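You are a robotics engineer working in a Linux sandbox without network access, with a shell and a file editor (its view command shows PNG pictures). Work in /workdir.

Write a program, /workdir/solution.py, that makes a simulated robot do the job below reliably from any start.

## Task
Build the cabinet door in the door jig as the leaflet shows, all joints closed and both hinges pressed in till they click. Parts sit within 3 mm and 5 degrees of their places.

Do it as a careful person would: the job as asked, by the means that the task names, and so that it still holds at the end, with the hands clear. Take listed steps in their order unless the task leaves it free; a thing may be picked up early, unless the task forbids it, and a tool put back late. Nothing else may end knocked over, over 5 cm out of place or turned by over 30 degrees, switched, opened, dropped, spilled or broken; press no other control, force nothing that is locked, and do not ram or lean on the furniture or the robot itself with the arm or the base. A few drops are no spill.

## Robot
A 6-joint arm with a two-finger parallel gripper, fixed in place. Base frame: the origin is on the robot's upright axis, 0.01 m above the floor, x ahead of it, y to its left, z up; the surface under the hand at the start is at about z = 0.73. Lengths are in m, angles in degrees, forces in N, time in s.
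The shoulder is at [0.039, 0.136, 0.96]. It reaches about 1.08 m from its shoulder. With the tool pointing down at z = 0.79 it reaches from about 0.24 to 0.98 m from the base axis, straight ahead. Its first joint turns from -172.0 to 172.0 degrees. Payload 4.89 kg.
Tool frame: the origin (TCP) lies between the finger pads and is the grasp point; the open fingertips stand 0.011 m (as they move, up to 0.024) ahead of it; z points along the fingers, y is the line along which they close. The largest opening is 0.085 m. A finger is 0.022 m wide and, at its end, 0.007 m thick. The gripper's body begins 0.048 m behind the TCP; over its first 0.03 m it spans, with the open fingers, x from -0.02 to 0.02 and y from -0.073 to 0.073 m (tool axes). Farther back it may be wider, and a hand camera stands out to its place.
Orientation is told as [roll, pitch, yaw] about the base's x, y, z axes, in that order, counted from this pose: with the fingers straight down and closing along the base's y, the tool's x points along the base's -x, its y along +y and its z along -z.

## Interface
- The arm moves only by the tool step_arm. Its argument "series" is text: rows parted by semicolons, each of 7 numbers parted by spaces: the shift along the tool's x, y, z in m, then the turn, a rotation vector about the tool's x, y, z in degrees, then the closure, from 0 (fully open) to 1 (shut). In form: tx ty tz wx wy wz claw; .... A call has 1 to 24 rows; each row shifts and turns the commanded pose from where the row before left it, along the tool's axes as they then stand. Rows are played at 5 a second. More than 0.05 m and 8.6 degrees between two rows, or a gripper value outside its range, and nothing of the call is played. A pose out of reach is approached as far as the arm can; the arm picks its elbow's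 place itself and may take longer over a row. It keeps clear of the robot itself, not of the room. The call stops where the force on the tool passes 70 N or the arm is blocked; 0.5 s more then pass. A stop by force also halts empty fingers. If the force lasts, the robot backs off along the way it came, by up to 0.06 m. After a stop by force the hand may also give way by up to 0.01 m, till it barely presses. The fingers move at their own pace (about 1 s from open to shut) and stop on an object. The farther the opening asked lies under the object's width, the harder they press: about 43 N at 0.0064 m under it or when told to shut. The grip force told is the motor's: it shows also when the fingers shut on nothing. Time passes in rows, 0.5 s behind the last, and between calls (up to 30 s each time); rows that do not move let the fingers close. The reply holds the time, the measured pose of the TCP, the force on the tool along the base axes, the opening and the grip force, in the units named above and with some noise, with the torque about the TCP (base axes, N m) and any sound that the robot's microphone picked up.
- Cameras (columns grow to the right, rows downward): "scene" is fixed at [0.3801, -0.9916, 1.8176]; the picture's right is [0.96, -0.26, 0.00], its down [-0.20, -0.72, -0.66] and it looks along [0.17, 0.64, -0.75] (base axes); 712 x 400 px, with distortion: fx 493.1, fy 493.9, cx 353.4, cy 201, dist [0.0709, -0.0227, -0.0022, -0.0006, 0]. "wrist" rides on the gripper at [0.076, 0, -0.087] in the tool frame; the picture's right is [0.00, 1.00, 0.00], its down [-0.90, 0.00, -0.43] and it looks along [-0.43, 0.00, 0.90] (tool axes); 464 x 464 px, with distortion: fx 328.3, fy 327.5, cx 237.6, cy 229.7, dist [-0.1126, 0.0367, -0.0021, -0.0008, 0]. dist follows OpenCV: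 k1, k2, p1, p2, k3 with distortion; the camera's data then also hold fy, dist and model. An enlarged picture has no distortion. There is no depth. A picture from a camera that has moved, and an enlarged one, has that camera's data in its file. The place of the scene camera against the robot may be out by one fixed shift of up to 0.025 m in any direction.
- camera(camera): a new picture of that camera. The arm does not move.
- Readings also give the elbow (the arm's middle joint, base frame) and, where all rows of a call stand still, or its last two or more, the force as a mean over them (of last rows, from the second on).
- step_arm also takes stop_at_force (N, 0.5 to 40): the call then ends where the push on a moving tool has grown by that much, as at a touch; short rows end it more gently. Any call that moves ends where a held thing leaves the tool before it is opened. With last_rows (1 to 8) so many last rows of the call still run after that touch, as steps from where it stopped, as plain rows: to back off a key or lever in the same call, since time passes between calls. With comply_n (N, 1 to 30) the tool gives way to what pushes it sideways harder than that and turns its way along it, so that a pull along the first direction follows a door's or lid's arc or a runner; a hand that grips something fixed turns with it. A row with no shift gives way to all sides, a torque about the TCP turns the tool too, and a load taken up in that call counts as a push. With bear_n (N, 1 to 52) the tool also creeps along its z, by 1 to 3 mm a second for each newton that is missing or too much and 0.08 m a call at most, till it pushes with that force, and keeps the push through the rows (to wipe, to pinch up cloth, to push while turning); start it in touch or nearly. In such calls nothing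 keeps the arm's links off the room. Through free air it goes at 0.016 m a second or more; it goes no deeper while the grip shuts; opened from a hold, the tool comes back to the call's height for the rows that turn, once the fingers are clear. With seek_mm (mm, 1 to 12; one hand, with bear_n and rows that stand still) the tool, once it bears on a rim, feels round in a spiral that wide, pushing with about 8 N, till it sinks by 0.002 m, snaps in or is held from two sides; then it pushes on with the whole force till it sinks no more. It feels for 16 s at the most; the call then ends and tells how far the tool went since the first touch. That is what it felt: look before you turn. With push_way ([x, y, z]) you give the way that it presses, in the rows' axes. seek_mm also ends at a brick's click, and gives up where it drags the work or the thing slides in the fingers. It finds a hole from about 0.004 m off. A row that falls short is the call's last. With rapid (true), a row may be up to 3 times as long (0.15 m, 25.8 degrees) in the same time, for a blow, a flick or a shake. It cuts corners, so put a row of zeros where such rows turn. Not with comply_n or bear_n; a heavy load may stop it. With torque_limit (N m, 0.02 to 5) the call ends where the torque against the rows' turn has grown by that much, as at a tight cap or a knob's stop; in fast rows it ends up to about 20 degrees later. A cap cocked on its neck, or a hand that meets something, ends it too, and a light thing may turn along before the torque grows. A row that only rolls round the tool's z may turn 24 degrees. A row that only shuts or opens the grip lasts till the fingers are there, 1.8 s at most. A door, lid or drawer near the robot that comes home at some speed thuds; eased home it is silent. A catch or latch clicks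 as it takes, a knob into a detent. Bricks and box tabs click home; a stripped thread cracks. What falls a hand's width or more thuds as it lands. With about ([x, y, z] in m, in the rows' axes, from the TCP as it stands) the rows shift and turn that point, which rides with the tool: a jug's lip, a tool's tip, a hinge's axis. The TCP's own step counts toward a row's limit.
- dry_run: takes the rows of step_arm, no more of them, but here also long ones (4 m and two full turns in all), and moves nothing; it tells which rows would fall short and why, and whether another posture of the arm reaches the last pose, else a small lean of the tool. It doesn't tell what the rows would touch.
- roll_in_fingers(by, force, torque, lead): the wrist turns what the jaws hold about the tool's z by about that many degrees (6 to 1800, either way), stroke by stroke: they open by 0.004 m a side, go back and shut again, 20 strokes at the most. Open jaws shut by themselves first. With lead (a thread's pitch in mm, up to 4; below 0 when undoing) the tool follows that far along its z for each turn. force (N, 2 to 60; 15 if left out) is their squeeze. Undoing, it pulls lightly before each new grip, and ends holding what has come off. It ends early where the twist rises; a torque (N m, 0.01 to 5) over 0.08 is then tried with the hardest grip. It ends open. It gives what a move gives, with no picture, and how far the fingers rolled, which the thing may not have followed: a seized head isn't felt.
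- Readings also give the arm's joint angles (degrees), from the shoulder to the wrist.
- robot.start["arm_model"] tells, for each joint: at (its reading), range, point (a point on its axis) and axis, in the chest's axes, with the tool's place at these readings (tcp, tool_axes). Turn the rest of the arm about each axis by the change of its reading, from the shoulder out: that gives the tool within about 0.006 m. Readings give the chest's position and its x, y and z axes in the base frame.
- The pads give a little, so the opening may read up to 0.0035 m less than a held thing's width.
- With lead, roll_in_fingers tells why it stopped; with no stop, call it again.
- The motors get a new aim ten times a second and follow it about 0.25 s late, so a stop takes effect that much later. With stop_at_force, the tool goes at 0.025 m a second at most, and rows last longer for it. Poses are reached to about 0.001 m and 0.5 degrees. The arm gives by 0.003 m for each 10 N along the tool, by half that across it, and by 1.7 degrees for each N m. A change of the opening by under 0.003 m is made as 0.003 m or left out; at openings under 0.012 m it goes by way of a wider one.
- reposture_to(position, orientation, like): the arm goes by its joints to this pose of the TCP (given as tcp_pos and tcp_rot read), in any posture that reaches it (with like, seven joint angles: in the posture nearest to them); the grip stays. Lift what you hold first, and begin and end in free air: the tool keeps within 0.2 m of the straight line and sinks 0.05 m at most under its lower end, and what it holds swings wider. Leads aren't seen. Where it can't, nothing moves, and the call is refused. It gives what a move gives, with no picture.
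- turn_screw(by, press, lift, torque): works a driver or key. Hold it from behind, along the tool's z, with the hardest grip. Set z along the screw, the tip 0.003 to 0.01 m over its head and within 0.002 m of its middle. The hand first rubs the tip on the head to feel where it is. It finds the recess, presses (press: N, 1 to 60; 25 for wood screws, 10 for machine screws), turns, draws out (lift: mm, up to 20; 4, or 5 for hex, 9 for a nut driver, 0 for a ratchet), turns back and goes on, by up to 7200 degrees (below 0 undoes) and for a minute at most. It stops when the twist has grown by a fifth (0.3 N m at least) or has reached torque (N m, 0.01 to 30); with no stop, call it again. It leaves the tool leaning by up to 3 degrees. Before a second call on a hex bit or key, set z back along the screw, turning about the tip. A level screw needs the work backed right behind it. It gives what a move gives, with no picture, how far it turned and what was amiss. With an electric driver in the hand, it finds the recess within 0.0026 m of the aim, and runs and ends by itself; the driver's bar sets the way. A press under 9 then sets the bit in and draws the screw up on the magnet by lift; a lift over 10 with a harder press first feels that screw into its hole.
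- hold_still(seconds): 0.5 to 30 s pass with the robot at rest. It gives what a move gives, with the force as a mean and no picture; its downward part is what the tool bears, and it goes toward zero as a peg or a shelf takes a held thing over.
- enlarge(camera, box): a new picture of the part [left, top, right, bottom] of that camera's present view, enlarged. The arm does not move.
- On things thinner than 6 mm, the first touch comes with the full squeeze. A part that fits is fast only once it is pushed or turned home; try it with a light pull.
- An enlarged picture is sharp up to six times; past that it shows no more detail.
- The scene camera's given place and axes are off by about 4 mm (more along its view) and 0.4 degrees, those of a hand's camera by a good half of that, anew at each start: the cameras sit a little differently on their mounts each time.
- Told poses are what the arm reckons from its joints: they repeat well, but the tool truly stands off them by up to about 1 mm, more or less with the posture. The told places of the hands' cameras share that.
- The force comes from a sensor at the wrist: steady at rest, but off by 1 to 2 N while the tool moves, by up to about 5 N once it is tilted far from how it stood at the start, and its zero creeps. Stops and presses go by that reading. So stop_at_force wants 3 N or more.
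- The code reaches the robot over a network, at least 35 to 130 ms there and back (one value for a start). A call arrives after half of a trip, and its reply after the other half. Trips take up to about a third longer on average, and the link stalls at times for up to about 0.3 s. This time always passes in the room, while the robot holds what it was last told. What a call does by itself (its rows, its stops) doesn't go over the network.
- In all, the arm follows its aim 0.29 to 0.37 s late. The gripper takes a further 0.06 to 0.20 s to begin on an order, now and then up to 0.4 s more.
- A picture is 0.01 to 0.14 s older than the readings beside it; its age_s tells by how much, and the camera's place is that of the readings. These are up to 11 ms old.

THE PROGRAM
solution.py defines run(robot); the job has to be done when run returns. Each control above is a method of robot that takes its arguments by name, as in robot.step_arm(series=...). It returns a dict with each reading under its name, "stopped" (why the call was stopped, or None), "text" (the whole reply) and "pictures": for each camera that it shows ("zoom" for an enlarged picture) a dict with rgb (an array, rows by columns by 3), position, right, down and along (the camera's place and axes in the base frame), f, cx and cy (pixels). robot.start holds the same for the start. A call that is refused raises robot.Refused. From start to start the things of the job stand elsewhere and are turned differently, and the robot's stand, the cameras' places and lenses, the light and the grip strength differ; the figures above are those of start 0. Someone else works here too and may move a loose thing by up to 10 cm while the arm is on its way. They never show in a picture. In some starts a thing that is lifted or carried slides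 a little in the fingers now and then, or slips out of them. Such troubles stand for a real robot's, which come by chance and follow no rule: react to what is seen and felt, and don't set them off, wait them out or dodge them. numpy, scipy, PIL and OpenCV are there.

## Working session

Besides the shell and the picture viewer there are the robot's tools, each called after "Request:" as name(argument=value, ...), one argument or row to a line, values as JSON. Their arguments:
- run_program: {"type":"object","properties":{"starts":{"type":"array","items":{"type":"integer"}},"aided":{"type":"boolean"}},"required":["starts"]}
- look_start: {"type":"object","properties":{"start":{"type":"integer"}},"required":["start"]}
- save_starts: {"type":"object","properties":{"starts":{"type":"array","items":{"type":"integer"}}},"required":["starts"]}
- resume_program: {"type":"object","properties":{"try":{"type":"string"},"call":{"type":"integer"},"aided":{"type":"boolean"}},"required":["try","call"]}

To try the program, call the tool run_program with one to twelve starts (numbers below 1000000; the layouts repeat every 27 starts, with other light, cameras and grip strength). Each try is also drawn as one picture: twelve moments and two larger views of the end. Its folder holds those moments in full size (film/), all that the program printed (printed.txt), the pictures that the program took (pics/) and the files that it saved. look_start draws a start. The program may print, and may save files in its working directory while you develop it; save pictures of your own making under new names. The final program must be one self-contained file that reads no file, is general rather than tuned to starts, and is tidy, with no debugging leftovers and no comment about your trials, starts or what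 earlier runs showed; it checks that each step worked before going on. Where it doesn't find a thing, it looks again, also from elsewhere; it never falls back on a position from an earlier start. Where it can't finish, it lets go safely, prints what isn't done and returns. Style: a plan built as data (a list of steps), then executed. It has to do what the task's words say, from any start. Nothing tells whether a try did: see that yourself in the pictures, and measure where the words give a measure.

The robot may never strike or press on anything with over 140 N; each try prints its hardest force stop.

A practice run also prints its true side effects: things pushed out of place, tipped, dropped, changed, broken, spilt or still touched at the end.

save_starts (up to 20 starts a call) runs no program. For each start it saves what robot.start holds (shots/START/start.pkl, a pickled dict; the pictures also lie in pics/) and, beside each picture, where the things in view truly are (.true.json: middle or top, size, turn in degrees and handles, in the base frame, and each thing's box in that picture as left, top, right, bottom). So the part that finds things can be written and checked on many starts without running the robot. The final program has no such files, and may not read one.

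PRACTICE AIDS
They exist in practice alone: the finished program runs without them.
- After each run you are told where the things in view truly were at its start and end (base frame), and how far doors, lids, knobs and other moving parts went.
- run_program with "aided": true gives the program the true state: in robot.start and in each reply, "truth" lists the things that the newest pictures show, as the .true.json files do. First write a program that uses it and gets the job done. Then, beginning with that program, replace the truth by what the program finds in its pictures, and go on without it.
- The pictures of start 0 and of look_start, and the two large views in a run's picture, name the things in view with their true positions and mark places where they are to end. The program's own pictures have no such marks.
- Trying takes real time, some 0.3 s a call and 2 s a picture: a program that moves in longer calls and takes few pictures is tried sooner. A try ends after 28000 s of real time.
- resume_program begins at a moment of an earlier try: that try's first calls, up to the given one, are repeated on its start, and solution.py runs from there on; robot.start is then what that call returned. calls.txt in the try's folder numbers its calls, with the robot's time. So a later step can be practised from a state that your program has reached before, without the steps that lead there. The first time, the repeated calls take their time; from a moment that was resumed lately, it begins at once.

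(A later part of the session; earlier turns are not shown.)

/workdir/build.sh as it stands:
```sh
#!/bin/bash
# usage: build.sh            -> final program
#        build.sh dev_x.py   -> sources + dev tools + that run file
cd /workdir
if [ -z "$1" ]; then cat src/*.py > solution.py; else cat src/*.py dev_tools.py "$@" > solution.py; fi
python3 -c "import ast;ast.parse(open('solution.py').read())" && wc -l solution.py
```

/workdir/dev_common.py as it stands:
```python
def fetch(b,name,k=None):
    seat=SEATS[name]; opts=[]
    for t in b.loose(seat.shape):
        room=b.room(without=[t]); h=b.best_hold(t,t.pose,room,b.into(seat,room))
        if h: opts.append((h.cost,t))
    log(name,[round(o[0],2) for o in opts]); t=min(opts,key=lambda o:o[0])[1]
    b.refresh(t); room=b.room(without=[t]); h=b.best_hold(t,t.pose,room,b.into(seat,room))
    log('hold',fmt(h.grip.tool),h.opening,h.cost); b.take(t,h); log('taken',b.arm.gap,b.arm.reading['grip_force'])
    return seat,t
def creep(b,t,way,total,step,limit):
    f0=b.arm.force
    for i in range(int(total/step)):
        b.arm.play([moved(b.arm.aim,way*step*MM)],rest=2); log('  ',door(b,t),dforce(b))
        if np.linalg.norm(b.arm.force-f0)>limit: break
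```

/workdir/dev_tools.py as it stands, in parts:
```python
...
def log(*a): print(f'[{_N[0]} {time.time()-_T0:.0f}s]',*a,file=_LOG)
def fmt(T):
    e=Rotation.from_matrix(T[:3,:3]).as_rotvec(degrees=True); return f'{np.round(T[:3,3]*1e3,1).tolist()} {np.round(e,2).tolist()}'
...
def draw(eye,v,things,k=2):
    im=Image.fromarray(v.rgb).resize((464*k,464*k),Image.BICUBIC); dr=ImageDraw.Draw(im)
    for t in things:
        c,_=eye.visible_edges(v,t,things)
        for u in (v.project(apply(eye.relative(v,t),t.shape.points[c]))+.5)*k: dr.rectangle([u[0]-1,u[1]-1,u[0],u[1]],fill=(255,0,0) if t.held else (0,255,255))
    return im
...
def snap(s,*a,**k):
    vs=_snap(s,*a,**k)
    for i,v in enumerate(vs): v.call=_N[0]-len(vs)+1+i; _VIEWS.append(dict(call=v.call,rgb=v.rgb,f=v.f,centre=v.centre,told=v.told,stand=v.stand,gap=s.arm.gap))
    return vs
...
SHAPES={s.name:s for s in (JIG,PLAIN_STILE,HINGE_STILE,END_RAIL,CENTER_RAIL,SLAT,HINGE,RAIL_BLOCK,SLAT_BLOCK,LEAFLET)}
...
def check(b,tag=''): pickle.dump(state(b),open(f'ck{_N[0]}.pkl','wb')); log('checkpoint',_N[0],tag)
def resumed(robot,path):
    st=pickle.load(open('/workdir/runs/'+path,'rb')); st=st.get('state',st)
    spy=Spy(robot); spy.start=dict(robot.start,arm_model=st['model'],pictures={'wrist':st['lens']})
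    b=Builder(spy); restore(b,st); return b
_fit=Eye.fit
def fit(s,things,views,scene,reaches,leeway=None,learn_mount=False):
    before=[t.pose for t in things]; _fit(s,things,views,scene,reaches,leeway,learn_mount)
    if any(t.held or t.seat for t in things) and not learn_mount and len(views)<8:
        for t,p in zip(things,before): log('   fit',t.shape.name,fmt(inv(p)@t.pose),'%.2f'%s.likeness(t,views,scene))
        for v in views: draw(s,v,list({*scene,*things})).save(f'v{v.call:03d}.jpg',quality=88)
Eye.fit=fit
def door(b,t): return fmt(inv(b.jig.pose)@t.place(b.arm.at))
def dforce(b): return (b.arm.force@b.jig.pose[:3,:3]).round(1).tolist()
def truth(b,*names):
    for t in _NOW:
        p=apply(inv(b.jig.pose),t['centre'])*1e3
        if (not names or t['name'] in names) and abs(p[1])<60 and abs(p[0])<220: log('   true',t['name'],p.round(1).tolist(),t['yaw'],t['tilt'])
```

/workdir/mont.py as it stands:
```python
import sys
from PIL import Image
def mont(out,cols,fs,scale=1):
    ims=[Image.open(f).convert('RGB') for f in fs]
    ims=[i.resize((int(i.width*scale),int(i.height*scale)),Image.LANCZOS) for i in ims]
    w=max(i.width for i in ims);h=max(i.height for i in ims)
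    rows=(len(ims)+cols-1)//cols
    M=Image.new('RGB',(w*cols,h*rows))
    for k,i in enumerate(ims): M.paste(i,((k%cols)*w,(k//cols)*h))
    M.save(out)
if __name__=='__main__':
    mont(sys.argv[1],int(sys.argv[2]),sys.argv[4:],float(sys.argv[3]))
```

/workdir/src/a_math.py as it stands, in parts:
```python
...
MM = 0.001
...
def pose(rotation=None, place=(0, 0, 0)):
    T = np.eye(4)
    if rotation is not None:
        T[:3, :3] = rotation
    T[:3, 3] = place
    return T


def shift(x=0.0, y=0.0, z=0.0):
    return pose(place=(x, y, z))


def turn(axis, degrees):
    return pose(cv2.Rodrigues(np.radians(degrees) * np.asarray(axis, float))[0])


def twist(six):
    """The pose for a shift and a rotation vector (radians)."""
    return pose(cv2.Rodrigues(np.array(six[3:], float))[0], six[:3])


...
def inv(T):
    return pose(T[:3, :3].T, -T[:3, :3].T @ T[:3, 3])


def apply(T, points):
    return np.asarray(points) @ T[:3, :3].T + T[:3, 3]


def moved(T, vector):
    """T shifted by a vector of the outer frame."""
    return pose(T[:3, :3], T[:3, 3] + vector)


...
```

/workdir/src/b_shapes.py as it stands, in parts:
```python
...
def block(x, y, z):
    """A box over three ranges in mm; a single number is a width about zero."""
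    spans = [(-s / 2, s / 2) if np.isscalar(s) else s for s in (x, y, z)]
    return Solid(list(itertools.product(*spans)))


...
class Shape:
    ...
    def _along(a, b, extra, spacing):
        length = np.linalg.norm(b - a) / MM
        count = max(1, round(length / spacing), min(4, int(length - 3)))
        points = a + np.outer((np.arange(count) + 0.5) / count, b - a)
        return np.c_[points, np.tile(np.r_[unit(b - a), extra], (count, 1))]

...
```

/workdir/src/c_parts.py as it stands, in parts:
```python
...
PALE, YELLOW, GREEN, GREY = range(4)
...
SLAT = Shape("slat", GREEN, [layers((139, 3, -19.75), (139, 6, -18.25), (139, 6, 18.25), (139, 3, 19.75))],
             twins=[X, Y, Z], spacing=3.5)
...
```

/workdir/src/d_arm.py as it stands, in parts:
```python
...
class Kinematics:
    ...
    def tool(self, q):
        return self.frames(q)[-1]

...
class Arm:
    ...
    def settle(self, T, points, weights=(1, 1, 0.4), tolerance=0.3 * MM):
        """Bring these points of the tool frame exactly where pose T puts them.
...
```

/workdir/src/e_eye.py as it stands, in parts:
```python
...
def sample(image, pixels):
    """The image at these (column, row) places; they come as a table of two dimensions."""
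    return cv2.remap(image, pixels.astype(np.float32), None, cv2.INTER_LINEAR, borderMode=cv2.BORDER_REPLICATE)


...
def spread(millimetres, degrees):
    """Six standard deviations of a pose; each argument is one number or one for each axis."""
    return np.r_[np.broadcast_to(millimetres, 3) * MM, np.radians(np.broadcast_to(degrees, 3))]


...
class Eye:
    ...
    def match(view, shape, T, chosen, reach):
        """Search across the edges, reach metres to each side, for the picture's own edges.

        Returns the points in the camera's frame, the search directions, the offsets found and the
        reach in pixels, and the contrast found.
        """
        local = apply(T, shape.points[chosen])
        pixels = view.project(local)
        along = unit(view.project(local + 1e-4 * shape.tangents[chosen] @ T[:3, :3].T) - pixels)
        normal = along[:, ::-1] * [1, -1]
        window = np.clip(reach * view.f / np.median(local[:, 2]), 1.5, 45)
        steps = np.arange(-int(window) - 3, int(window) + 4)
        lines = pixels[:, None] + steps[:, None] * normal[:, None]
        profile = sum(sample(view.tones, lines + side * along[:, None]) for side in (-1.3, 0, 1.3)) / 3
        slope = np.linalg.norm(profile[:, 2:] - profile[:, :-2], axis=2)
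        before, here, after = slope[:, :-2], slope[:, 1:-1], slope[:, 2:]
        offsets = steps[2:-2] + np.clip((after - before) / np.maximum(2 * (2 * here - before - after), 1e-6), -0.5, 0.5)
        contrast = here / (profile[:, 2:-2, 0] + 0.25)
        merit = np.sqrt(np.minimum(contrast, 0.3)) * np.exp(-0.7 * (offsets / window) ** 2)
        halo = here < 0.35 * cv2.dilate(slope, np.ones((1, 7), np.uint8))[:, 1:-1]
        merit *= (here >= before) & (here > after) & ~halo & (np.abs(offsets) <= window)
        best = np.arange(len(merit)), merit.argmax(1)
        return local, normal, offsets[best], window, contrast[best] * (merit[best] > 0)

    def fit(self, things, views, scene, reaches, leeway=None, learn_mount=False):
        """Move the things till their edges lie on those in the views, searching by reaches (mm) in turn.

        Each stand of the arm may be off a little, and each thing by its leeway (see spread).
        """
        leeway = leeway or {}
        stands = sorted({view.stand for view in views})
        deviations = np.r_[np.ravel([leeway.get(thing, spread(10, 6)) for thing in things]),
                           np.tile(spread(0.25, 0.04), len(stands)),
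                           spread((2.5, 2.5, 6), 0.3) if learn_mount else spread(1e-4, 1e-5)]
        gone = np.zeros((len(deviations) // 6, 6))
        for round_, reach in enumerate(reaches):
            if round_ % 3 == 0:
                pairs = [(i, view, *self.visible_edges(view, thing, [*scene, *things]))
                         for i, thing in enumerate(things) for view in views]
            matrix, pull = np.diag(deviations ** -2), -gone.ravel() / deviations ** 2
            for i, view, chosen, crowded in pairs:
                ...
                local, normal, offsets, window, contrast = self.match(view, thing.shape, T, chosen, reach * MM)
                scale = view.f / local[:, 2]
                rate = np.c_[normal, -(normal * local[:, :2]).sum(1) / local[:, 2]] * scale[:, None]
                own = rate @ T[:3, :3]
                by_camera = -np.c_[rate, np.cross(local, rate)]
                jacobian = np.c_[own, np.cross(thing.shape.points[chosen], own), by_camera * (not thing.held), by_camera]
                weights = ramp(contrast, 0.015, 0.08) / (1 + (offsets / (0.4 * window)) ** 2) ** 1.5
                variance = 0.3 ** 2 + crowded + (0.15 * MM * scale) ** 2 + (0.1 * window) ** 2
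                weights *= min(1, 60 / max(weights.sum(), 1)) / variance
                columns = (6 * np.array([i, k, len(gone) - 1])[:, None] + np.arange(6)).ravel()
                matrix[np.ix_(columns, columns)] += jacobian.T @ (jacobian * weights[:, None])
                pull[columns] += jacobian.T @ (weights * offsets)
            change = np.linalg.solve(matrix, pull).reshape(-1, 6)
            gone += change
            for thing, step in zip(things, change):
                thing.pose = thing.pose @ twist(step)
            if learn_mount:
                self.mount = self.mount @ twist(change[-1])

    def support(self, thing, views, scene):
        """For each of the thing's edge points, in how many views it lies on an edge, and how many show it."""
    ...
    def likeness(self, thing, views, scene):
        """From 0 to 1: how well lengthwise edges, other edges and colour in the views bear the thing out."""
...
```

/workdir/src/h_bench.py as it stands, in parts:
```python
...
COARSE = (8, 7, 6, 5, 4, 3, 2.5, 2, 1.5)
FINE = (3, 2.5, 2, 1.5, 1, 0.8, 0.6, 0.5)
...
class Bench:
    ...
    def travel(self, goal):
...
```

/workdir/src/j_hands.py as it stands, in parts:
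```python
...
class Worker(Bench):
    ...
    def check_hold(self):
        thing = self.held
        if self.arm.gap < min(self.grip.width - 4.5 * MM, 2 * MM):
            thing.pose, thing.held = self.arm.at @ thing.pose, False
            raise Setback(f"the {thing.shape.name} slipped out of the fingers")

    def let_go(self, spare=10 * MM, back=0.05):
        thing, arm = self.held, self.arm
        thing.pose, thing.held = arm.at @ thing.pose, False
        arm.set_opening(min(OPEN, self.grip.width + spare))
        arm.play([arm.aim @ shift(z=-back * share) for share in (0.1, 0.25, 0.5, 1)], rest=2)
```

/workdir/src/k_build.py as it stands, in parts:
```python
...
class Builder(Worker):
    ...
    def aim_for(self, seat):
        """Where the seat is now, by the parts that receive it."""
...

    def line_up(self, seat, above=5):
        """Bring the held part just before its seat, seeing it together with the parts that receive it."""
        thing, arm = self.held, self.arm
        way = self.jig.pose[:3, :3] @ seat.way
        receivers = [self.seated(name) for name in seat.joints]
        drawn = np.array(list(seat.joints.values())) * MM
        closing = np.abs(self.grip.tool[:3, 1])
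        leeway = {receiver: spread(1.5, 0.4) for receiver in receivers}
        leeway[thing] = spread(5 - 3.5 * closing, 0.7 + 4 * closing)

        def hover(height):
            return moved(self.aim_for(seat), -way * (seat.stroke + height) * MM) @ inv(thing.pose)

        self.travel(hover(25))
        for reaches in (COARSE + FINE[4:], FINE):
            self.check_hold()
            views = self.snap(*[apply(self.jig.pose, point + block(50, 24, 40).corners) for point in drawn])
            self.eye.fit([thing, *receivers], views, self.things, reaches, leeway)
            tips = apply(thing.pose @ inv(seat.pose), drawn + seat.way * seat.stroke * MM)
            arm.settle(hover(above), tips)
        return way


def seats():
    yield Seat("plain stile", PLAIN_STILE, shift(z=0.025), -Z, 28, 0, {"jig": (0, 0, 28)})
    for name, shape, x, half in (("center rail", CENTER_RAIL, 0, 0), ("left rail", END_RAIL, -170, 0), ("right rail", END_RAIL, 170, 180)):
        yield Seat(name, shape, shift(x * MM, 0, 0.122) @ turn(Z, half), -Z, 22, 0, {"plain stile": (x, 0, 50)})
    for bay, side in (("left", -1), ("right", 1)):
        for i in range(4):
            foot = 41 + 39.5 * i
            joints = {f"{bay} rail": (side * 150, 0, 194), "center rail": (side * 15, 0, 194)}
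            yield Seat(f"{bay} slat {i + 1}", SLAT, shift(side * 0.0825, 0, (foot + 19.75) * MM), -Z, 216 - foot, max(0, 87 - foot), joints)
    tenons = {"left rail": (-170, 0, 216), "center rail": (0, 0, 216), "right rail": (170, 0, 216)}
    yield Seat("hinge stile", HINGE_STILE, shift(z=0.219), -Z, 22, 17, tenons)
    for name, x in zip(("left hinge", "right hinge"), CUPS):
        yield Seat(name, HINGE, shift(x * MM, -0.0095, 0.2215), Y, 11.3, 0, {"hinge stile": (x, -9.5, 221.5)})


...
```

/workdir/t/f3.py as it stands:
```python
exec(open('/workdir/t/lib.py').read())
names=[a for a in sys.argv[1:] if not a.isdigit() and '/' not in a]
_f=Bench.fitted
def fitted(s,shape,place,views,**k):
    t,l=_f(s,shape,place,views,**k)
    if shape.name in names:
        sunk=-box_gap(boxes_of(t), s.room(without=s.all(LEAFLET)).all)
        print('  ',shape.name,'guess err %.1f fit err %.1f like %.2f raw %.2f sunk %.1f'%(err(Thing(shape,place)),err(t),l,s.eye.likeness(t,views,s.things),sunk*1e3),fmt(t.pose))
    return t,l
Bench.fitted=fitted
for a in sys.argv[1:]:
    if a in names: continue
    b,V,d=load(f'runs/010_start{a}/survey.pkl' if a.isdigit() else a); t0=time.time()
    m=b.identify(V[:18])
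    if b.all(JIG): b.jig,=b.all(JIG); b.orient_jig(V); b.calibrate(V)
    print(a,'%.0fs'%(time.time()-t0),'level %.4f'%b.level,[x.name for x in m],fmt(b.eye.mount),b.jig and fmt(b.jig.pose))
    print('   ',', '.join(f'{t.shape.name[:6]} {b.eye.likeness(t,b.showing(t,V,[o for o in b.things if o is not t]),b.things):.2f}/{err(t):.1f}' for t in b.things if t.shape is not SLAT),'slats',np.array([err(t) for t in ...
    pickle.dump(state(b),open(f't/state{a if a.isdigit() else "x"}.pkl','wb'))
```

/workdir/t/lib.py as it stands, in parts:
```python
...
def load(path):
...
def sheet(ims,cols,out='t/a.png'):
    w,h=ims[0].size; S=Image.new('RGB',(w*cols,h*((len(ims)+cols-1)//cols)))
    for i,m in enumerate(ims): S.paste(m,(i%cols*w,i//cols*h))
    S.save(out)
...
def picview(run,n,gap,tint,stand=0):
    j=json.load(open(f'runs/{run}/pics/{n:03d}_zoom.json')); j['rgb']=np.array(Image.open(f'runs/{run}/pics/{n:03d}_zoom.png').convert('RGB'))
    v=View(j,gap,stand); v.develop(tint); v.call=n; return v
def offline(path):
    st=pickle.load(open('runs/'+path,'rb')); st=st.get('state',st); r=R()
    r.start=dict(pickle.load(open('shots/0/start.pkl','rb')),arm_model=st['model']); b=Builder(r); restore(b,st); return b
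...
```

View /workdir/start0/pics/000_scene.png

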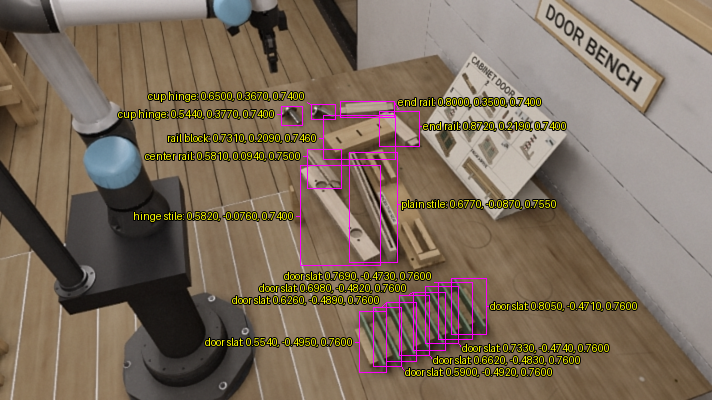

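```bash
cd /workdir && (python3 t/f3.py 0 1 2 3 4 5 6 7 8 9 10 11 > t/f3.out 2>&1 &) 
python3 - <<'E'
import re
p='/workdir/src/e_eye.py'; s=open(p).read()
s=s.replace('''    def fit(self, things, views, scene, reaches, leeway=None, learn_mount=False):
        """Move the things till their edges lie on those in the views, searching by reaches (mm) in turn.

        Each stand of the arm may be off a little, and each thing by its leeway (see spread).
        """''','''    def fit(self, things, views, scene, reaches, leeway=None, learn_mount=False, sway=spread(0.25, 0.04)):
        """Move the things till their edges lie on those in the views, searching by reaches (mm) in turn.

        Each thing may be off by its leeway and each stand of the arm by the sway (see spread).
        Returns how the last stand is off, in the camera's frame.
        """''')
s=s.replace("np.tile(spread(0.25, 0.04), len(stands))","np.tile(sway, len(stands))")
s=s.replace('''                self.mount = self.mount @ twist(change[-1])
''','''                self.mount = self.mount @ twist(change[-1])
        return twist(gone[-2])
''')
open(p,'w').write(s)
p='/workdir/dev_tools.py'; s=open(p).read()
s=s.replace('''def fit(s,things,views,scene,reaches,leeway=None,learn_mount=False):
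    before=[t.pose for t in things]; _fit(s,things,views,scene,reaches,leeway,learn_mount)''','''def fit(s,things,views,scene,reaches,leeway=None,learn_mount=False,**kw):
    before=[t.pose for t in things]; r=_fit(s,things,views,scene,reaches,leeway,learn_mount,**kw)
    if kw: log('   sway',fmt(r))''')
s=s.replace('''.save(f'v{v.call:03d}.jpg',quality=88)
''','''.save(f'v{v.call:03d}.jpg',quality=88)
    return r
''')
open(p,'w').write(s)
p='/workdir/src/k_build.py'; s=open(p).read()
a=s.index('    def line_up'); b=s.index('def seats')
s=s[:a]+'''    def sight_held(self, views, reaches):
        """Measure how the part sits in the fingers."""
        closing = np.abs(self.grip.tool[:3, 1])
        self.eye.fit([self.held], views, self.things, reaches, {self.held: spread(5 - 4 * closing, 0.7 + 4 * closing)})

    def sight_seat(self, seat, views):
        """Where the seat is as the arm reckons in its present posture."""
        built = [thing for thing in self.things if thing.seat and thing.shape is not SLAT]
        leeway = {thing: spread((0.7, 0.45, 0.2), 0.12) for thing in built}
        leeway[self.jig] = spread(1e-4, 1e-5)
        for thing in built:
            thing.pose = self.jig.pose @ thing.seat.pose
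        off = self.eye.fit(built, views, self.things, FINE, leeway, sway=spread(0.6, 0.1))
        camera = self.eye.camera(views[-1])
        return camera @ inv(off) @ inv(camera) @ self.aim_for(seat)

    def line_up(self, seat, above=5):
        """Bring the held part just before its seat, seeing it together with the parts that receive it."""
        thing, arm = self.held, self.arm
        way = self.jig.pose[:3, :3] @ seat.way
        drawn = np.array(list(seat.joints.values())) * MM

        def hover(place, height):
            return moved(place, -way * (seat.stroke + height) * MM) @ inv(thing.pose)

        self.travel(hover(self.jig.pose @ seat.pose, 25))
        for reaches in (COARSE + FINE[4:], FINE):
            self.check_hold()
            views = self.snap(*[apply(self.jig.pose, point + block(50, 24, 40).corners) for point in drawn])
            self.sight_held(views, reaches)
            place = self.sight_seat(seat, views)
            tips = apply(thing.pose @ inv(seat.pose), drawn + seat.way * seat.stroke * MM)
            arm.settle(hover(place, above), tips)
        return way


'''+s[b:]
open(p,'w').write(s)
E
cat > dev_x.py <<'E'
def run(robot):
    b=resumed(robot,'013_start0/ck131.pkl'); _N[0]=131
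    try:
        for t in b.things:
            if t.seat: t.pose=b.jig.pose@t.seat.pose
        for name in ('left rail','right rail'):
            seat,t=fetch(b,name); way=b.line_up(seat); check(b,name+' lined'); log(door(b,t),dforce(b))
            creep(b,t,way,33,3,8)
            b.let_go(); t.seat=seat; t.pose=b.jig.pose@seat.pose; b.snap(); truth(b); check(b,name+' in')
        for name in ('left slat 1',):
            seat,t=fetch(b,name); way=b.line_up(seat); check(b,name+' lined'); log(door(b,t),dforce(b))
            creep(b,t,way,36,3,6); creep(b,t,way,96,12,6)
            b.let_go(); t.seat=seat; t.pose=b.jig.pose@seat.pose; b.snap(); truth(b); check(b,name+' in')
    except Exception: log(traceback.format_exc()); print('ERR')
E
./build.sh dev_common.py dev_x.py
```

```text
1523 solution.py
```

Request:
resume_program(
  try="013_start0",
  call=131,
  aided=true,
)

```text
start 0: the program ran to its end; ended at 460 s after 140 calls; force stops 0; side effects: none; picture: runs/015_start0/film.png
truly, at the start (base frame, m): plain stile middle [0.677, -0.087, 0.755], turned -90.0 degrees; end rail middle [0.8, 0.35, 0.74], turned 81.0 degrees; end rail middle [0.872, 0.219, 0.74], turned 16.0 degrees; center rail middle [0.581, 0.094, 0.75], turned -166.0 degrees; door slat middle [0.554, -0.495, 0.76], turned -84.0 degrees; door slat middle [0.59, -0.492, 0.76], turned -84.0 degrees; door slat middle [0.626, -0.489, 0.76], turned -84.0 degrees; door slat middle [0.662, -0.483, 0.76], turned -84.0 degrees; door slat middle [0.698, -0.482, 0.76], turned -84.0 degrees; door slat middle [0.733, -0.474, 0.76], turned -84.0 degrees; door slat middle [0.769, -0.473, 0.76], turned -84.0 degrees; door slat middle [0.805, -0.471, 0.76], turned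 -84.0 degrees; hinge stile middle [0.582, -0.076, 0.74], turned -76.0 degrees; cup hinge middle [0.544, 0.377, 0.74], turned 21.0 degrees; cup hinge middle [0.65, 0.367, 0.74], turned 50.0 degrees; rail block middle [0.731, 0.209, 0.746], turned -78.0 degrees
truly, at the end (base frame, m): plain stile middle [0.758, -0.107, 0.767], turned 93.0 degrees; end rail middle [0.75, 0.063, 0.864], turned -88.0 degrees; end rail middle [0.765, -0.276, 0.864], turned 93.0 degrees; center rail middle [0.758, -0.107, 0.864], turned -88.0 degrees; door slat middle [0.754, -0.024, 0.804], turned -87.0 degrees; door slat middle [0.589, -0.492, 0.76], turned -84.0 degrees; door slat middle [0.625, -0.489, 0.76], turned -84.0 degrees; door slat middle [0.661, -0.483, 0.76], turned -84.0 degrees; door slat middle [0.697, -0.482, 0.76], turned -84.0 degrees; door slat middle [0.732, -0.474, 0.76], turned -84.0 degrees; door slat middle [0.768, -0.473, 0.76], turned -84.0 degrees; door slat middle [0.804, -0.471, 0.76], turned -84.0 degrees; hinge stile middle [0.581, -0.076, 0.74], turned -76.0 degrees; cup hinge middle [0.544, 0.377, 0.74], turned 21.0 degrees; cup hinge middle [0.65, 0.367, 0.74], turned 50.0 degrees; rail block middle [0.731, 0.209, 0.746], turned -78.0 degrees
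```

```bash
cd /workdir && cat runs/015_start0/log.txt | cut -c1-170; ls runs/015_start0; cat t/f3.out
```

```text
[131 84s] left rail [np.float64(2.1), np.float64(0.07)]
[139 94s] hold [0.0, -16.0, 15.2] [-100.84, 100.84, 41.77] 0.068 0.12676750646562596
[146 105s] taken 0.05 41.8
[150 114s]    fit end rail [0.5, 0.7, -0.3] [-0.08, 0.02, 0.19] 0.07
[150 114s]    sway [-0.1, -0.2, 0.4] [0.0, -0.07, 0.04]
[150 114s]    fit plain stile [0.8, 0.1, 0.1] [0.03, 0.01, 0.05] 0.42
[150 114s]    fit door jig [-0.0, -0.0, -0.0] [-0.0, -0.0, 0.0] 0.56
[150 114s]    fit center rail [0.0, 0.0, 0.0] [0.0, 0.0, 0.0] 0.00
[156 123s]    fit end rail [0.0, -0.3, 0.3] [-0.0, 0.06, 0.06] 0.02
[156 123s]    sway [0.0, -0.0, 0.2] [-0.0, -0.05, 0.02]
[156 123s]    fit plain stile [0.8, 0.1, 0.1] [-0.01, -0.01, 0.05] 0.33
[156 123s]    fit door jig [-0.0, -0.0, -0.0] [0.0, 0.0, 0.0] 0.15
[156 123s]    fit center rail [0.0, 0.0, 0.0] [0.0, 0.0, 0.0] 0.00
[161 133s] checkpoint 161 left rail lined
[161 133s] [-169.4, -0.3, 148.6] [-0.04, -0.18, 0.15] [0.4, 0.7, -0.3]
[162 134s]    [-169.3, -0.4, 145.4] [-0.14, -0.18, 0.15] [0.5, 0.6, -0.0]
[163 135s]    [-169.4, -0.1, 142.5] [-0.04, -0.18, 0.15] [0.5, 0.7, 0.2]
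[164 137s]    [-169.4, 0.2, 139.5] [-0.04, -0.18, 0.15] [0.7, 1.0, 0.1]
[165 138s]    [-169.3, 0.0, 137.3] [-0.04, -0.18, 0.15] [0.5, 0.6, -0.1]
[166 140s]    [-169.6, 0.3, 134.0] [-0.04, -0.18, 0.15] [0.5, 0.6, -0.4]
[167 141s]    [-169.2, 0.3, 130.5] [-0.14, -0.18, 0.15] [0.5, 0.5, -0.2]
[168 142s]    [-169.5, -0.4, 127.4] [-0.04, -0.18, 0.15] [0.8, 0.8, -0.4]
[169 144s]    [-169.7, -0.3, 125.4] [-0.04, -0.18, 0.15] [0.5, 0.6, -0.1]
[170 145s]    [-169.5, 0.1, 122.3] [-0.04, -0.18, 0.15] [0.4, 0.6, 1.0]
[171 147s]    [-169.4, -0.1, 122.3] [0.16, -0.04, 0.09] [0.6, -0.2, 7.2]
[172 148s]    [-169.2, -0.4, 122.1] [0.36, -0.04, 0.19] [0.6, -0.3, 13.9]
[175 152s]    true plain stile [1.2, 0.1, 24.2] 93.0 0
[175 152s]    true end rail [-169.0, 0.1, 121.1] -87.0 180
[175 152s]    true center rail [1.2, 0.3, 121.2] -87.0 0
[175 152s] checkpoint 175 left rail in
[175 152s] right rail [np.float64(8.2)]
[182 160s] hold [0.0, 16.6, 45.6] [80.18, 80.18, -61.52] 0.068 5.0
[188 168s] taken 0.05 42.1
[192 177s]    fit end rail [-0.6, -0.3, 0.7] [0.52, 0.08, -0.03] 0.90
[192 177s]    sway [0.0, 0.0, 0.0] [0.0, 0.0, 0.0]
[192 177s]    fit plain stile [0.0, 0.0, 0.0] [0.0, 0.0, 0.0] 0.00
[192 178s]    fit door jig [0.0, 0.0, 0.0] [0.0, 0.0, 0.0] 0.00
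[192 178s]    fit end rail [0.0, 0.0, 0.0] [0.0, 0.0, 0.0] 0.00
[192 178s]    fit center rail [0.0, 0.0, 0.0] [0.0, 0.0, 0.0] 0.00
[199 189s]    fit end rail [-0.0, -0.1, 0.1] [0.07, -0.01, -0.09] 0.93
[199 189s]    sway [0.0, 0.0, 0.0] [0.0, 0.0, 0.0]
[199 189s]    fit plain stile [0.0, 0.0, 0.0] [0.0, 0.0, 0.0] 0.00
[199 189s]    fit door jig [0.0, 0.0, 0.0] [0.0, 0.0, 0.0] 0.00
[199 189s]    fit end rail [0.0, 0.0, 0.0] [0.0, 0.0, 0.0] 0.00
[199 189s]    fit center rail [0.0, 0.0, 0.0] [0.0, 0.0, 0.0] 0.00
[205 200s] checkpoint 205 right rail lined
[205 200s] [170.4, 0.3, 149.2] [-0.1, 0.16, -179.87] [-0.2, 1.6, -0.2]
[206 202s]    [170.5, 0.4, 146.0] [-0.1, 0.16, -179.87] [-0.1, 1.6, 0.1]
[207 203s]    [170.5, 0.5, 142.6] [-0.1, 0.16, -179.77] [0.2, 1.2, -0.2]
[208 204s]    [170.4, 0.6, 140.3] [-0.1, 0.16, -179.77] [0.2, 1.9, -0.3]
[209 206s]    [170.6, 0.4, 136.7] [-0.1, 0.16, -179.87] [-0.1, 1.5, -0.1]
[210 207s]    [170.7, 0.5, 134.7] [-0.1, 0.16, -179.87] [0.1, 1.7, -0.1]
[211 209s]    [170.5, -0.1, 131.2] [-0.06, 0.32, -179.76] [0.2, 1.9, 0.3]
[212 210s]    [170.4, -0.1, 127.8] [-0.06, 0.16, -179.76] [-0.0, 1.4, -0.0]
[213 212s]    [170.5, -0.1, 125.2] [-0.06, 0.16, -179.86] [0.1, 1.2, 0.2]
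[214 214s]    [170.3, -0.0, 122.8] [0.02, 0.32, -179.76] [-1.2, 0.3, 5.0]
[215 216s]    [170.4, -0.4, 122.8] [0.09, 0.63, -179.85] [-0.0, 2.0, 9.4]
[218 220s]    true plain stile [1.2, 0.1, 24.2] 93.0 0
[218 220s]    true end rail [-169.0, 0.1, 121.1] -87.0 180
[218 220s]    true end rail [170.3, -0.6, 121.4] 93.0 0
[218 220s]    true center rail [1.2, 0.3, 121.2] -87.0 0
[218 220s] checkpoint 218 right rail in
[218 220s] left slat 1 [np.float64(0.0), np.float64(0.0), np.float64(0.0), np.float64(0.0), np.float64(0.0), np.float64(0.0), np.float64(0.0), np.float64(0.0)]
[225 229s] hold [0.0, 0.0, 31.0] [0.0, 180.0, 0.0] 0.024 0.0
[231 239s] taken 0.0059 41.1
[235 246s]    fit slat [-1.1, -1.1, 8.8] [0.47, -3.65, -0.06] 0.72
[235 246s]    sway [-0.5, -0.1, -0.3] [-0.01, -0.03, 0.04]
[235 246s]    fit plain stile [-0.0, -0.2, 0.0] [0.01, 0.0, 0.03] 0.00
[235 246s]    fit door jig [0.0, 0.0, -0.0] [-0.0, -0.0, -0.0] 0.57
[235 246s]    fit end rail [0.0, 0.0, 0.0] [0.0, 0.0, 0.0] 0.00
[235 246s]    fit end rail [0.3, -0.3, -0.0] [-0.06, 0.06, -0.04] 0.56
[235 246s]    fit center rail [-0.3, -0.3, 0.0] [-0.06, 0.01, 0.01] 0.00
[243 258s]    fit slat [-0.6, 0.1, 1.8] [0.5, 0.29, -0.15] 0.65
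[243 258s]    sway [-0.3, 0.2, -0.2] [0.01, -0.02, 0.09]
[243 258s]    fit plain stile [0.1, 0.2, 0.0] [-0.01, 0.01, 0.14] 0.00
[243 258s]    fit door jig [-0.0, 0.0, -0.0] [-0.0, -0.0, -0.0] 0.63
[243 258s]    fit end rail [0.0, 0.0, 0.0] [0.0, 0.0, 0.0] 0.00
[243 258s]    fit end rail [0.5, -0.3, 0.0] [-0.08, -0.07, -0.02] 0.58
[243 258s]    fit center rail [-0.0, -0.2, 0.0] [-0.03, 0.0, 0.01] 0.00
[248 267s] checkpoint 248 left slat 1 lined
[248 267s] [-82.5, 0.2, 240.7] [0.12, -0.03, -0.03] [0.1, -0.4, 0.3]
[249 268s]    [-82.5, 0.1, 237.7] [0.12, -0.03, -0.03] [-0.1, 0.0, 0.5]
[250 269s]    [-82.3, 0.1, 234.4] [0.12, -0.03, -0.03] [-0.4, 0.2, 0.4]
[251 271s]    [-82.7, 0.2, 231.5] [0.12, -0.03, -0.03] [0.0, 0.1, 0.2]
[252 272s]    [-82.3, 0.2, 228.3] [0.12, -0.03, -0.03] [-0.3, -0.1, 0.4]
[253 274s]    [-82.6, 0.1, 225.3] [0.12, -0.03, -0.03] [0.2, 0.2, 0.3]
[254 275s]    [-82.4, 0.1, 222.1] [0.12, -0.03, -0.03] [-0.2, -0.3, 0.2]
[255 277s]    [-82.6, 0.0, 219.1] [0.12, -0.03, -0.03] [0.2, -0.0, 0.2]
[256 279s]    [-82.3, 0.2, 215.9] [0.12, -0.03, -0.03] [-0.1, 0.0, 0.8]
[257 281s]    [-82.4, 0.2, 212.8] [0.12, -0.03, -0.03] [0.1, -0.1, 0.1]
[258 283s]    [-82.3, 0.1, 210.1] [0.12, -0.03, -0.03] [-0.2, -0.1, 0.2]
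[259 284s]    [-82.3, 0.3, 207.2] [0.12, -0.03, -0.03] [-0.1, 0.0, 0.2]
[260 286s]    [-82.5, 0.5, 203.8] [0.12, -0.03, -0.03] [-0.1, 0.2, 0.3]
[261 288s]    [-82.5, 0.2, 192.8] [0.12, -0.03, -0.03] [-0.3, -0.1, 0.3]
[262 290s]    [-82.7, 0.1, 180.5] [0.12, -0.03, -0.03] [-0.1, 0.2, 0.5]
[263 292s]    [-82.5, 0.2, 167.9] [0.12, -0.03, -0.03] [-0.4, -0.1, 0.2]
[264 294s]    [-82.3, 0.3, 156.3] [0.12, -0.03, -0.03] [-0.1, 0.0, 0.5]
[265 296s]    [-82.2, 0.4, 144.0] [0.12, -0.03, -0.03] [-0.4, 0.0, 0.5]
[266 298s]    [-82.3, 0.3, 131.9] [0.12, -0.03, -0.03] [-0.3, 0.2, 0.3]
[267 300s]    [-82.3, 0.1, 119.9] [0.12, -0.03, -0.03] [-0.2, 0.0, 0.6]
[268 303s]    [-82.0, 0.2, 109.3] [0.12, 0.27, 0.07] [-0.9, 0.6, 3.0]
[271 308s]    true plain stile [1.2, 0.1, 24.2] 93.0 0
[271 308s]    true end rail [-169.0, 0.1, 121.1] -88.0 180
[271 308s]    true end rail [170.3, -0.6, 121.4] 93.0 0
[271 308s]    true center rail [1.2, 0.3, 121.2] -88.0 0
[271 308s]    true door slat [-81.9, -0.0, 61.2] -87.0 0
[271 308s] checkpoint 271 left slat 1 in
calls.txt
ck161.pkl
ck175.pkl
ck205.pkl
ck218.pkl
ck248.pkl
ck271.pkl
film
film.png
log.txt
pics
printed.txt
solution.py
v149.jpg
v150.jpg
v155.jpg
v156.jpg
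v191.jpg
v192.jpg
v198.jpg
v199.jpg
v233.jpg
v234.jpg
v235.jpg
v241.jpg
v242.jpg
v243.jpg
0 37s level 0.7310 [] [-1.7, -0.1, -2.6] [0.06, 0.08, -0.01] [758.2, -105.7, 742.9] [-0.0, 0.0, -87.28]
    hinge  0.88/0.6, plain  0.92/1.9, door j 0.74/0.0, rail b 0.86/1.0, slat b 0.16/1.5, leafle 0.97/19.8, end ra 0.93/0.6, end ra 0.90/1.3, center 0.79/0.9, cup hi 0.75/1.4, cup hi 0.69/1.3 slats [1.1 1.3 1.2 1.7 1.4 1.1 0.7 0.8]
1 41s level 0.7296 [] [0.8, 1.0, -2.3] [0.09, 0.31, -0.08] [756.3, -48.4, 741.5] [-0.0, -0.0, -84.56]
    hinge  0.95/1.0, plain  0.92/0.3, door j 0.70/0.0, rail b 0.92/0.8, slat b 0.00/1.4, leafle 0.78/7.8, end ra 0.92/0.9, center 0.84/1.0, end ra 0.82/2.0, cup hi 0.75/1.7, cup hi 0.75/2.0 slats [1.5 1.7 1.3 2.2 1.5 1.6 1.2 2.1]
2 40s level 0.7316 [] [-0.3, 0.5, -2.2] [0.05, 0.13, 0.01] [771.3, -251.5, 743.5] [-0.0, 0.0, -94.57]
    hinge  0.95/1.9, plain  0.93/1.7, door j 0.76/0.0, rail b 0.93/2.4, slat b 0.00/1.5, leafle 0.94/17.9, end ra 0.87/1.9, end ra 0.85/2.2, center 0.81/2.5, cup hi 0.79/2.6, cup hi 0.72/2.5 slats [1.2 1.7 1.1 1.2 1.9 2.2 1.6 1.7]
3 37s level 0.7492 [] [1.8, -1.9, 1.8] [-0.08, 0.19, 0.1] [735.1, -73.3, 761.1] [-0.0, 0.0, -85.19]
    hinge  0.92/0.7, plain  0.70/0.5, door j 0.56/0.0, rail b 0.94/0.4, slat b 0.06/0.1, leafle 0.83/17.3, end ra 0.88/0.6, end ra 0.84/1.0, center 0.83/0.4, cup hi 0.75/1.8, cup hi 0.75/1.4 slats [0.3 0.8 0.2 0.9 0.8 0.9 0.8 0.8]
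4 36s level 0.7359 [] [0.6, 0.0, 2.9] [-0.14, -0.04, -0.05] [806.7, -189.5, 747.8] [0.0, 0.0, -93.34]
    hinge  0.80/1.1, plain  0.93/1.2, door j 0.58/0.0, rail b 0.93/1.2, slat b 0.00/1.2, leafle 0.85/0.0, center 0.88/0.7, end ra 0.86/1.3, end ra 0.84/0.6, cup hi 0.72/1.2, cup hi 0.67/1.1 slats [1.1 1.8 1.1 1.  1.2 0.9 1.1 1.1]
5 36s level 0.7333 [] [2.3, -0.2, -2.1] [-0.04, -0.21, -0.15] [826.4, -105.5, 745.3] [-0.0, 0.0, -89.48]
    hinge  0.92/0.4, plain  0.97/0.9, door j 0.56/0.0, rail b 0.89/1.4, slat b 0.06/0.5, leafle 0.95/0.0, end ra 0.91/1.1, end ra 0.89/1.4, center 0.88/0.7, cup hi 0.78/1.6, cup hi 0.74/1.5 slats [1.6 1.5 1.5 2.2 1.9 1.7 1.4 1.8]
6 41s level 0.7355 [] [0.4, 0.3, -2.3] [0.01, 0.27, 0.12] [752.9, -278.2, 747.4] [-0.0, -0.0, -95.85]
    hinge  0.93/2.1, plain  0.93/2.2, door j 0.51/0.0, rail b 0.93/2.7, slat b 0.00/2.9, leafle 0.95/18.4, end ra 0.90/2.4, end ra 0.87/2.3, center 0.80/2.2, cup hi 0.76/2.4, cup hi 0.71/2.7 slats [3.7 2.1 2.2 3.  3.4 3.9 2.5 2.6]
7 35s level 0.7440 [] [-1.2, 0.4, -4.4] [0.05, -0.18, -0.13] [853.8, -54.3, 755.9] [-0.0, 0.01, -86.25]
    hinge  0.95/1.2, plain  0.95/1.0, door j 0.56/0.0, rail b 0.91/1.9, slat b 0.06/1.8, leafle 0.89/0.0, end ra 0.89/1.8, end ra 0.87/1.5, center 0.87/1.2, cup hi 0.80/2.6, cup hi 0.75/2.4 slats [2.  2.2 2.  2.  2.  1.7 2.2 2.1]
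```

```bash
cd /workdir/runs/015_start0 && python3 ../../mont.py /workdir/t/a.png 3 0.62 v149.jpg v156.jpg v198.jpg v233.jpg v241.jpg v242.jpg
```

```text
(no output)
```

View /workdir/t/a.png

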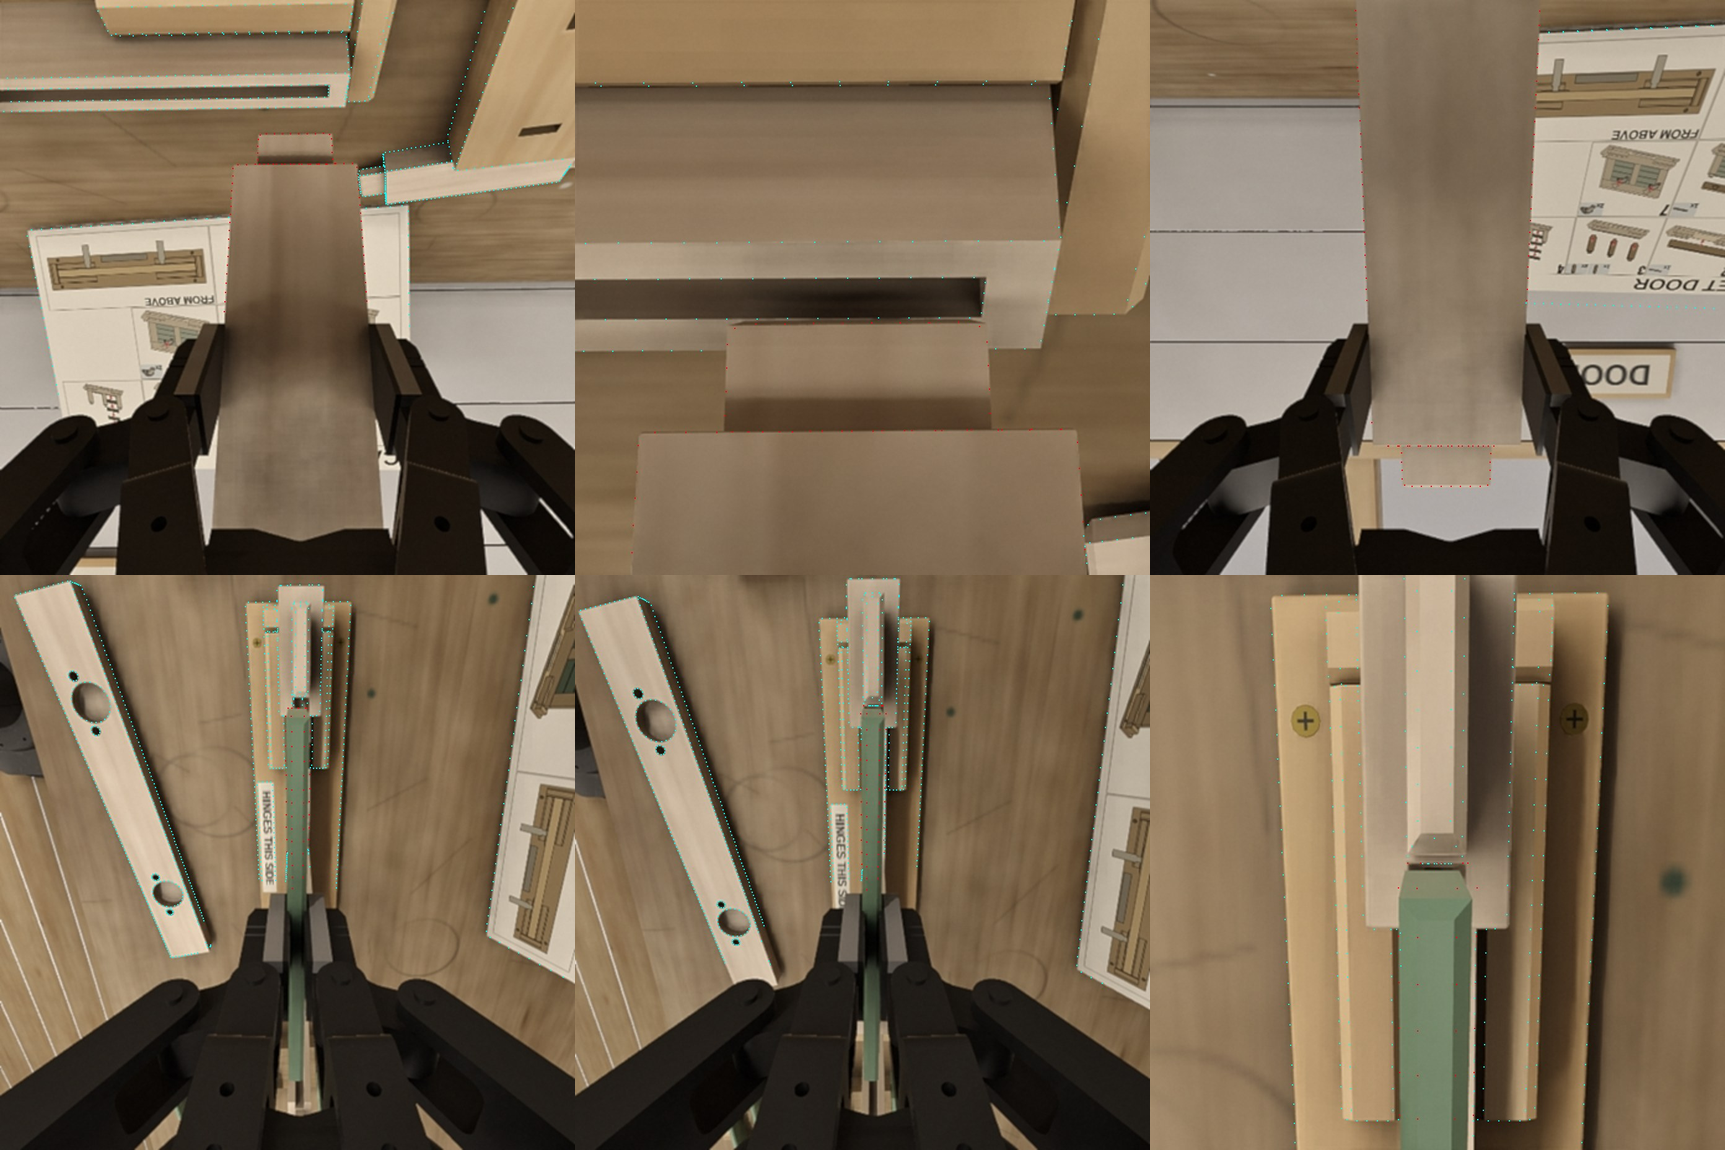

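View /workdir/runs/015_start0/film.png

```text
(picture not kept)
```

```bash
cd /workdir && tail -8 t/f3.out && python3 - <<'E'
p='/workdir/src/e_eye.py'; s=open(p).read()
s=s.replace('''        best = np.arange(len(merit)), merit.argmax(1)
''','''        if shape.colour == GREEN:
            merit *= cv2.dilate(sample(view.colours, lines)[..., GREEN], np.ones((1, 5), np.uint8))[:, 2:-2] > 0.4
        best = np.arange(len(merit)), merit.argmax(1)
''')
s=s.replace('''                weights *= min(1, 60 / max(weights.sum(), 1)) / variance
''','''                kind = thing.shape.lengthwise[chosen].astype(int)
                weights /= variance * np.maximum(np.bincount(kind, weights) / 30, 1)[kind]
''')
open(p,'w').write(s)
p='/workdir/src/b_shapes.py'; s=open(p).read()
s=s.replace("count = max(1, round(length / spacing), min(4, int(length - 3)))","count = max(1, round(length / spacing), min(4, int(length - spacing + 2.6)))")
open(p,'w').write(s)
E
cat > t/x.py <<'E'
exec(open('/workdir/t/lib.py').read())
print([(s.name,len(s.points)) for s in SHAPES.values()])
b=offline('015_start0/ck248.pkl'); t=b.held
P=inv(b.grip.tool); ims=[]
for ns in ((233,234),(241,242)):
    V=[picview('015_start0',n,.006,b.tint) for n in ns]
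    for d in (np.eye(4),shift(.004),shift(-.004,0,.004),turn(Y,4),turn(Y,-4)@shift(0,0,-.004)):
        t.pose=P@d; b.sight_held(V,COARSE+FINE[4:]); print(fmt(inv(P)@t.pose),'%.2f'%b.eye.likeness(t,V,b.things))
    ims+=[draw(b.eye,v,[t]) for v in V]
m=V[0].rgb.copy(); m[~V[0].clear]//=2; m[~V[0].clear,2]+=100; ims[0]=Image.fromarray(m).resize((928,928))
sheet([ims[0],ims[3]],2)
E
ls runs/015_start0/pics | head -5; python3 t/x.py
```

```text
5 36s level 0.7333 [] [2.3, -0.2, -2.1] [-0.04, -0.21, -0.15] [826.4, -105.5, 745.3] [-0.0, 0.0, -89.48]
    hinge  0.92/0.4, plain  0.97/0.9, door j 0.56/0.0, rail b 0.89/1.4, slat b 0.06/0.5, leafle 0.95/0.0, end ra 0.91/1.1, end ra 0.89/1.4, center 0.88/0.7, cup hi 0.78/1.6, cup hi 0.74/1.5 slats [1.6 1.5 1.5 2.2 1.9 1.7 1.4 1.8]
6 41s level 0.7355 [] [0.4, 0.3, -2.3] [0.01, 0.27, 0.12] [752.9, -278.2, 747.4] [-0.0, -0.0, -95.85]
    hinge  0.93/2.1, plain  0.93/2.2, door j 0.51/0.0, rail b 0.93/2.7, slat b 0.00/2.9, leafle 0.95/18.4, end ra 0.90/2.4, end ra 0.87/2.3, center 0.80/2.2, cup hi 0.76/2.4, cup hi 0.71/2.7 slats [3.7 2.1 2.2 3.  3.4 3.9 2.5 2.6]
7 35s level 0.7440 [] [-1.2, 0.4, -4.4] [0.05, -0.18, -0.13] [853.8, -54.3, 755.9] [-0.0, 0.01, -86.25]
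    hinge  0.95/1.2, plain  0.95/1.0, door j 0.56/0.0, rail b 0.91/1.9, slat b 0.06/1.8, leafle 0.89/0.0, end ra 0.89/1.8, end ra 0.87/1.5, center 0.87/1.2, cup hi 0.80/2.6, cup hi 0.75/2.4 slats [2.  2.2 2.  2.  2.  1.7 2.2 2.1]
8 38s level 0.7348 [] [-0.3, 1.6, -3.9] [0.11, 0.01, 0.28] [855.2, -159.1, 746.8] [-0.0, -0.0, -96.35]
    hinge  0.90/1.1, plain  0.94/1.3, door j 0.73/0.0, rail b 0.86/0.5, slat b 0.03/1.0, leafle 0.95/0.0, end ra 0.92/0.7, end ra 0.86/0.4, center 0.79/0.8, cup hi 0.73/1.1, cup hi 0.71/1.5 slats [1.  1.2 1.  0.6 1.1 0.9 0.2 0.4]
160_zoom.json
160_zoom.png
163_zoom.json
163_zoom.png
165_zoom.json
[('door jig', 948), ('plain stile', 700), ('hinge stile', 884), ('end rail', 642), ('center rail', 576), ('slat', 376), ('cup hinge', 933), ('rail block', 228), ('slat block', 276), ('leaflet', 252)]Traceback (most recent call last):
  File "/workdir/t/x.py", line 6, in <module>
    V=[picview('015_start0',n,.006,b.tint) for n in ns]
       ~~~~~~~^^^^^^^^^^^^^^^^^^^^^^^^^^^^
  File "<string>", line 31, in picview
FileNotFoundError: [Errno 2] No such file or directory: 'runs/015_start0/pics/233_zoom.json'
```

```bash
cd /workdir && ls runs/015_start0/pics | grep png | tr '\n' ' '; sed -n '128,136p;228,236p' runs/015_start0/calls.txt | cut -c1-150; tail -2 runs/015_start0/calls.txt | cut -c1-100
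```

```text
160_zoom.png 163_zoom.png 165_zoom.png 168_zoom.png 169_zoom.png 173_zoom.png 181_zoom.png 182_zoom.png 187_zoom.png 188_zoom.png 209_zoom.png 213_zoom.png 214_zoom.png 216_zoom.png 217_zoom.png 219_zoom.png 227_zoom.png 228_zoom.png 235_zoom.png 236_zoom.png 256_zoom.png 259_zoom.png 260_zoom.png 263_zoom.png 264_zoom.png 266_zoom.png 272_zoom.png 273_zoom.png 274_zoom.png 281_zoom.png 282_zoom.png 283_zoom.png 313_zoom.png 128 222.9 s step_arm
129 224.3 s step_arm
130 226.3 s step_arm
131 226.5 s enlarge
132 231.8 s step_arm
133 233.6 s step_arm
134 233.7 s enlarge
135 233.9 s enlarge
136 239.6 s step_arm
228 395.0 s step_arm
229 397.6 s step_arm
230 399.4 s step_arm
231 401.4 s step_arm
232 406.7 s step_arm
233 406.8 s enlarge
234 406.9 s enlarge
235 407.1 s enlarge
236 409.5 s step_arm
270 459.8 s step_arm
271 459.9 s enlarge
```

```bash
cd /workdir && df -h . | tail -1 && du -sh runs && python3 - <<'E'
p='/workdir/t/lib.py'; s=open(p).read()
s=s.replace('''    j=json.load(open(f'runs/{run}/pics/{n:03d}_zoom.json')); j['rgb']=np.array(Image.open(f'runs/{run}/pics/{n:03d}_zoom.png').convert('RGB'))
''','''    calls=[int(l.split()[0]) for l in open(f'runs/{run}/calls.txt') if 'enlarge' in l]
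    fs=sorted(glob.glob(f'runs/{run}/pics/*_zoom.png'),key=lambda f:int(os.path.basename(f).split('_')[0]))
    f=dict(zip(calls[::-1],fs[::-1]))[n]
    j=json.load(open(f[:-3]+'json')); j['rgb']=np.array(Image.open(f).convert('RGB'))
''')
open(p,'w').write(s)
E
python3 t/x.py
```

```text
/dev/vda        252G  2.0G   80G   3% /
596M	runs
[('door jig', 948), ('plain stile', 700), ('hinge stile', 884), ('end rail', 642), ('center rail', 576), ('slat', 376), ('cup hinge', 933), ('rail block', 228), ('slat block', 276), ('leaflet', 252)]
[0.4, -0.1, 4.0] [-0.21, -3.6, 0.07] 0.68
[0.4, -0.1, 3.9] [-0.2, -3.6, 0.02] 0.68
[0.4, -0.0, 4.5] [-0.19, -3.61, 0.09] 0.68
[0.4, -0.0, 4.2] [-0.22, -3.6, 0.09] 0.68
[0.4, -0.1, 3.4] [-0.23, -3.61, 0.01] 0.68
[0.4, -0.2, 3.9] [-0.35, -3.56, -0.01] 0.69
[0.4, -0.1, 4.1] [-0.35, -3.56, 0.05] 0.72
[0.4, -0.2, 4.2] [-0.34, -3.56, 0.0] 0.71
[0.5, -0.2, 3.9] [-0.35, -3.55, -0.0] 0.71
[0.5, -0.2, 3.6] [-0.38, -3.56, -0.01] 0.69
```

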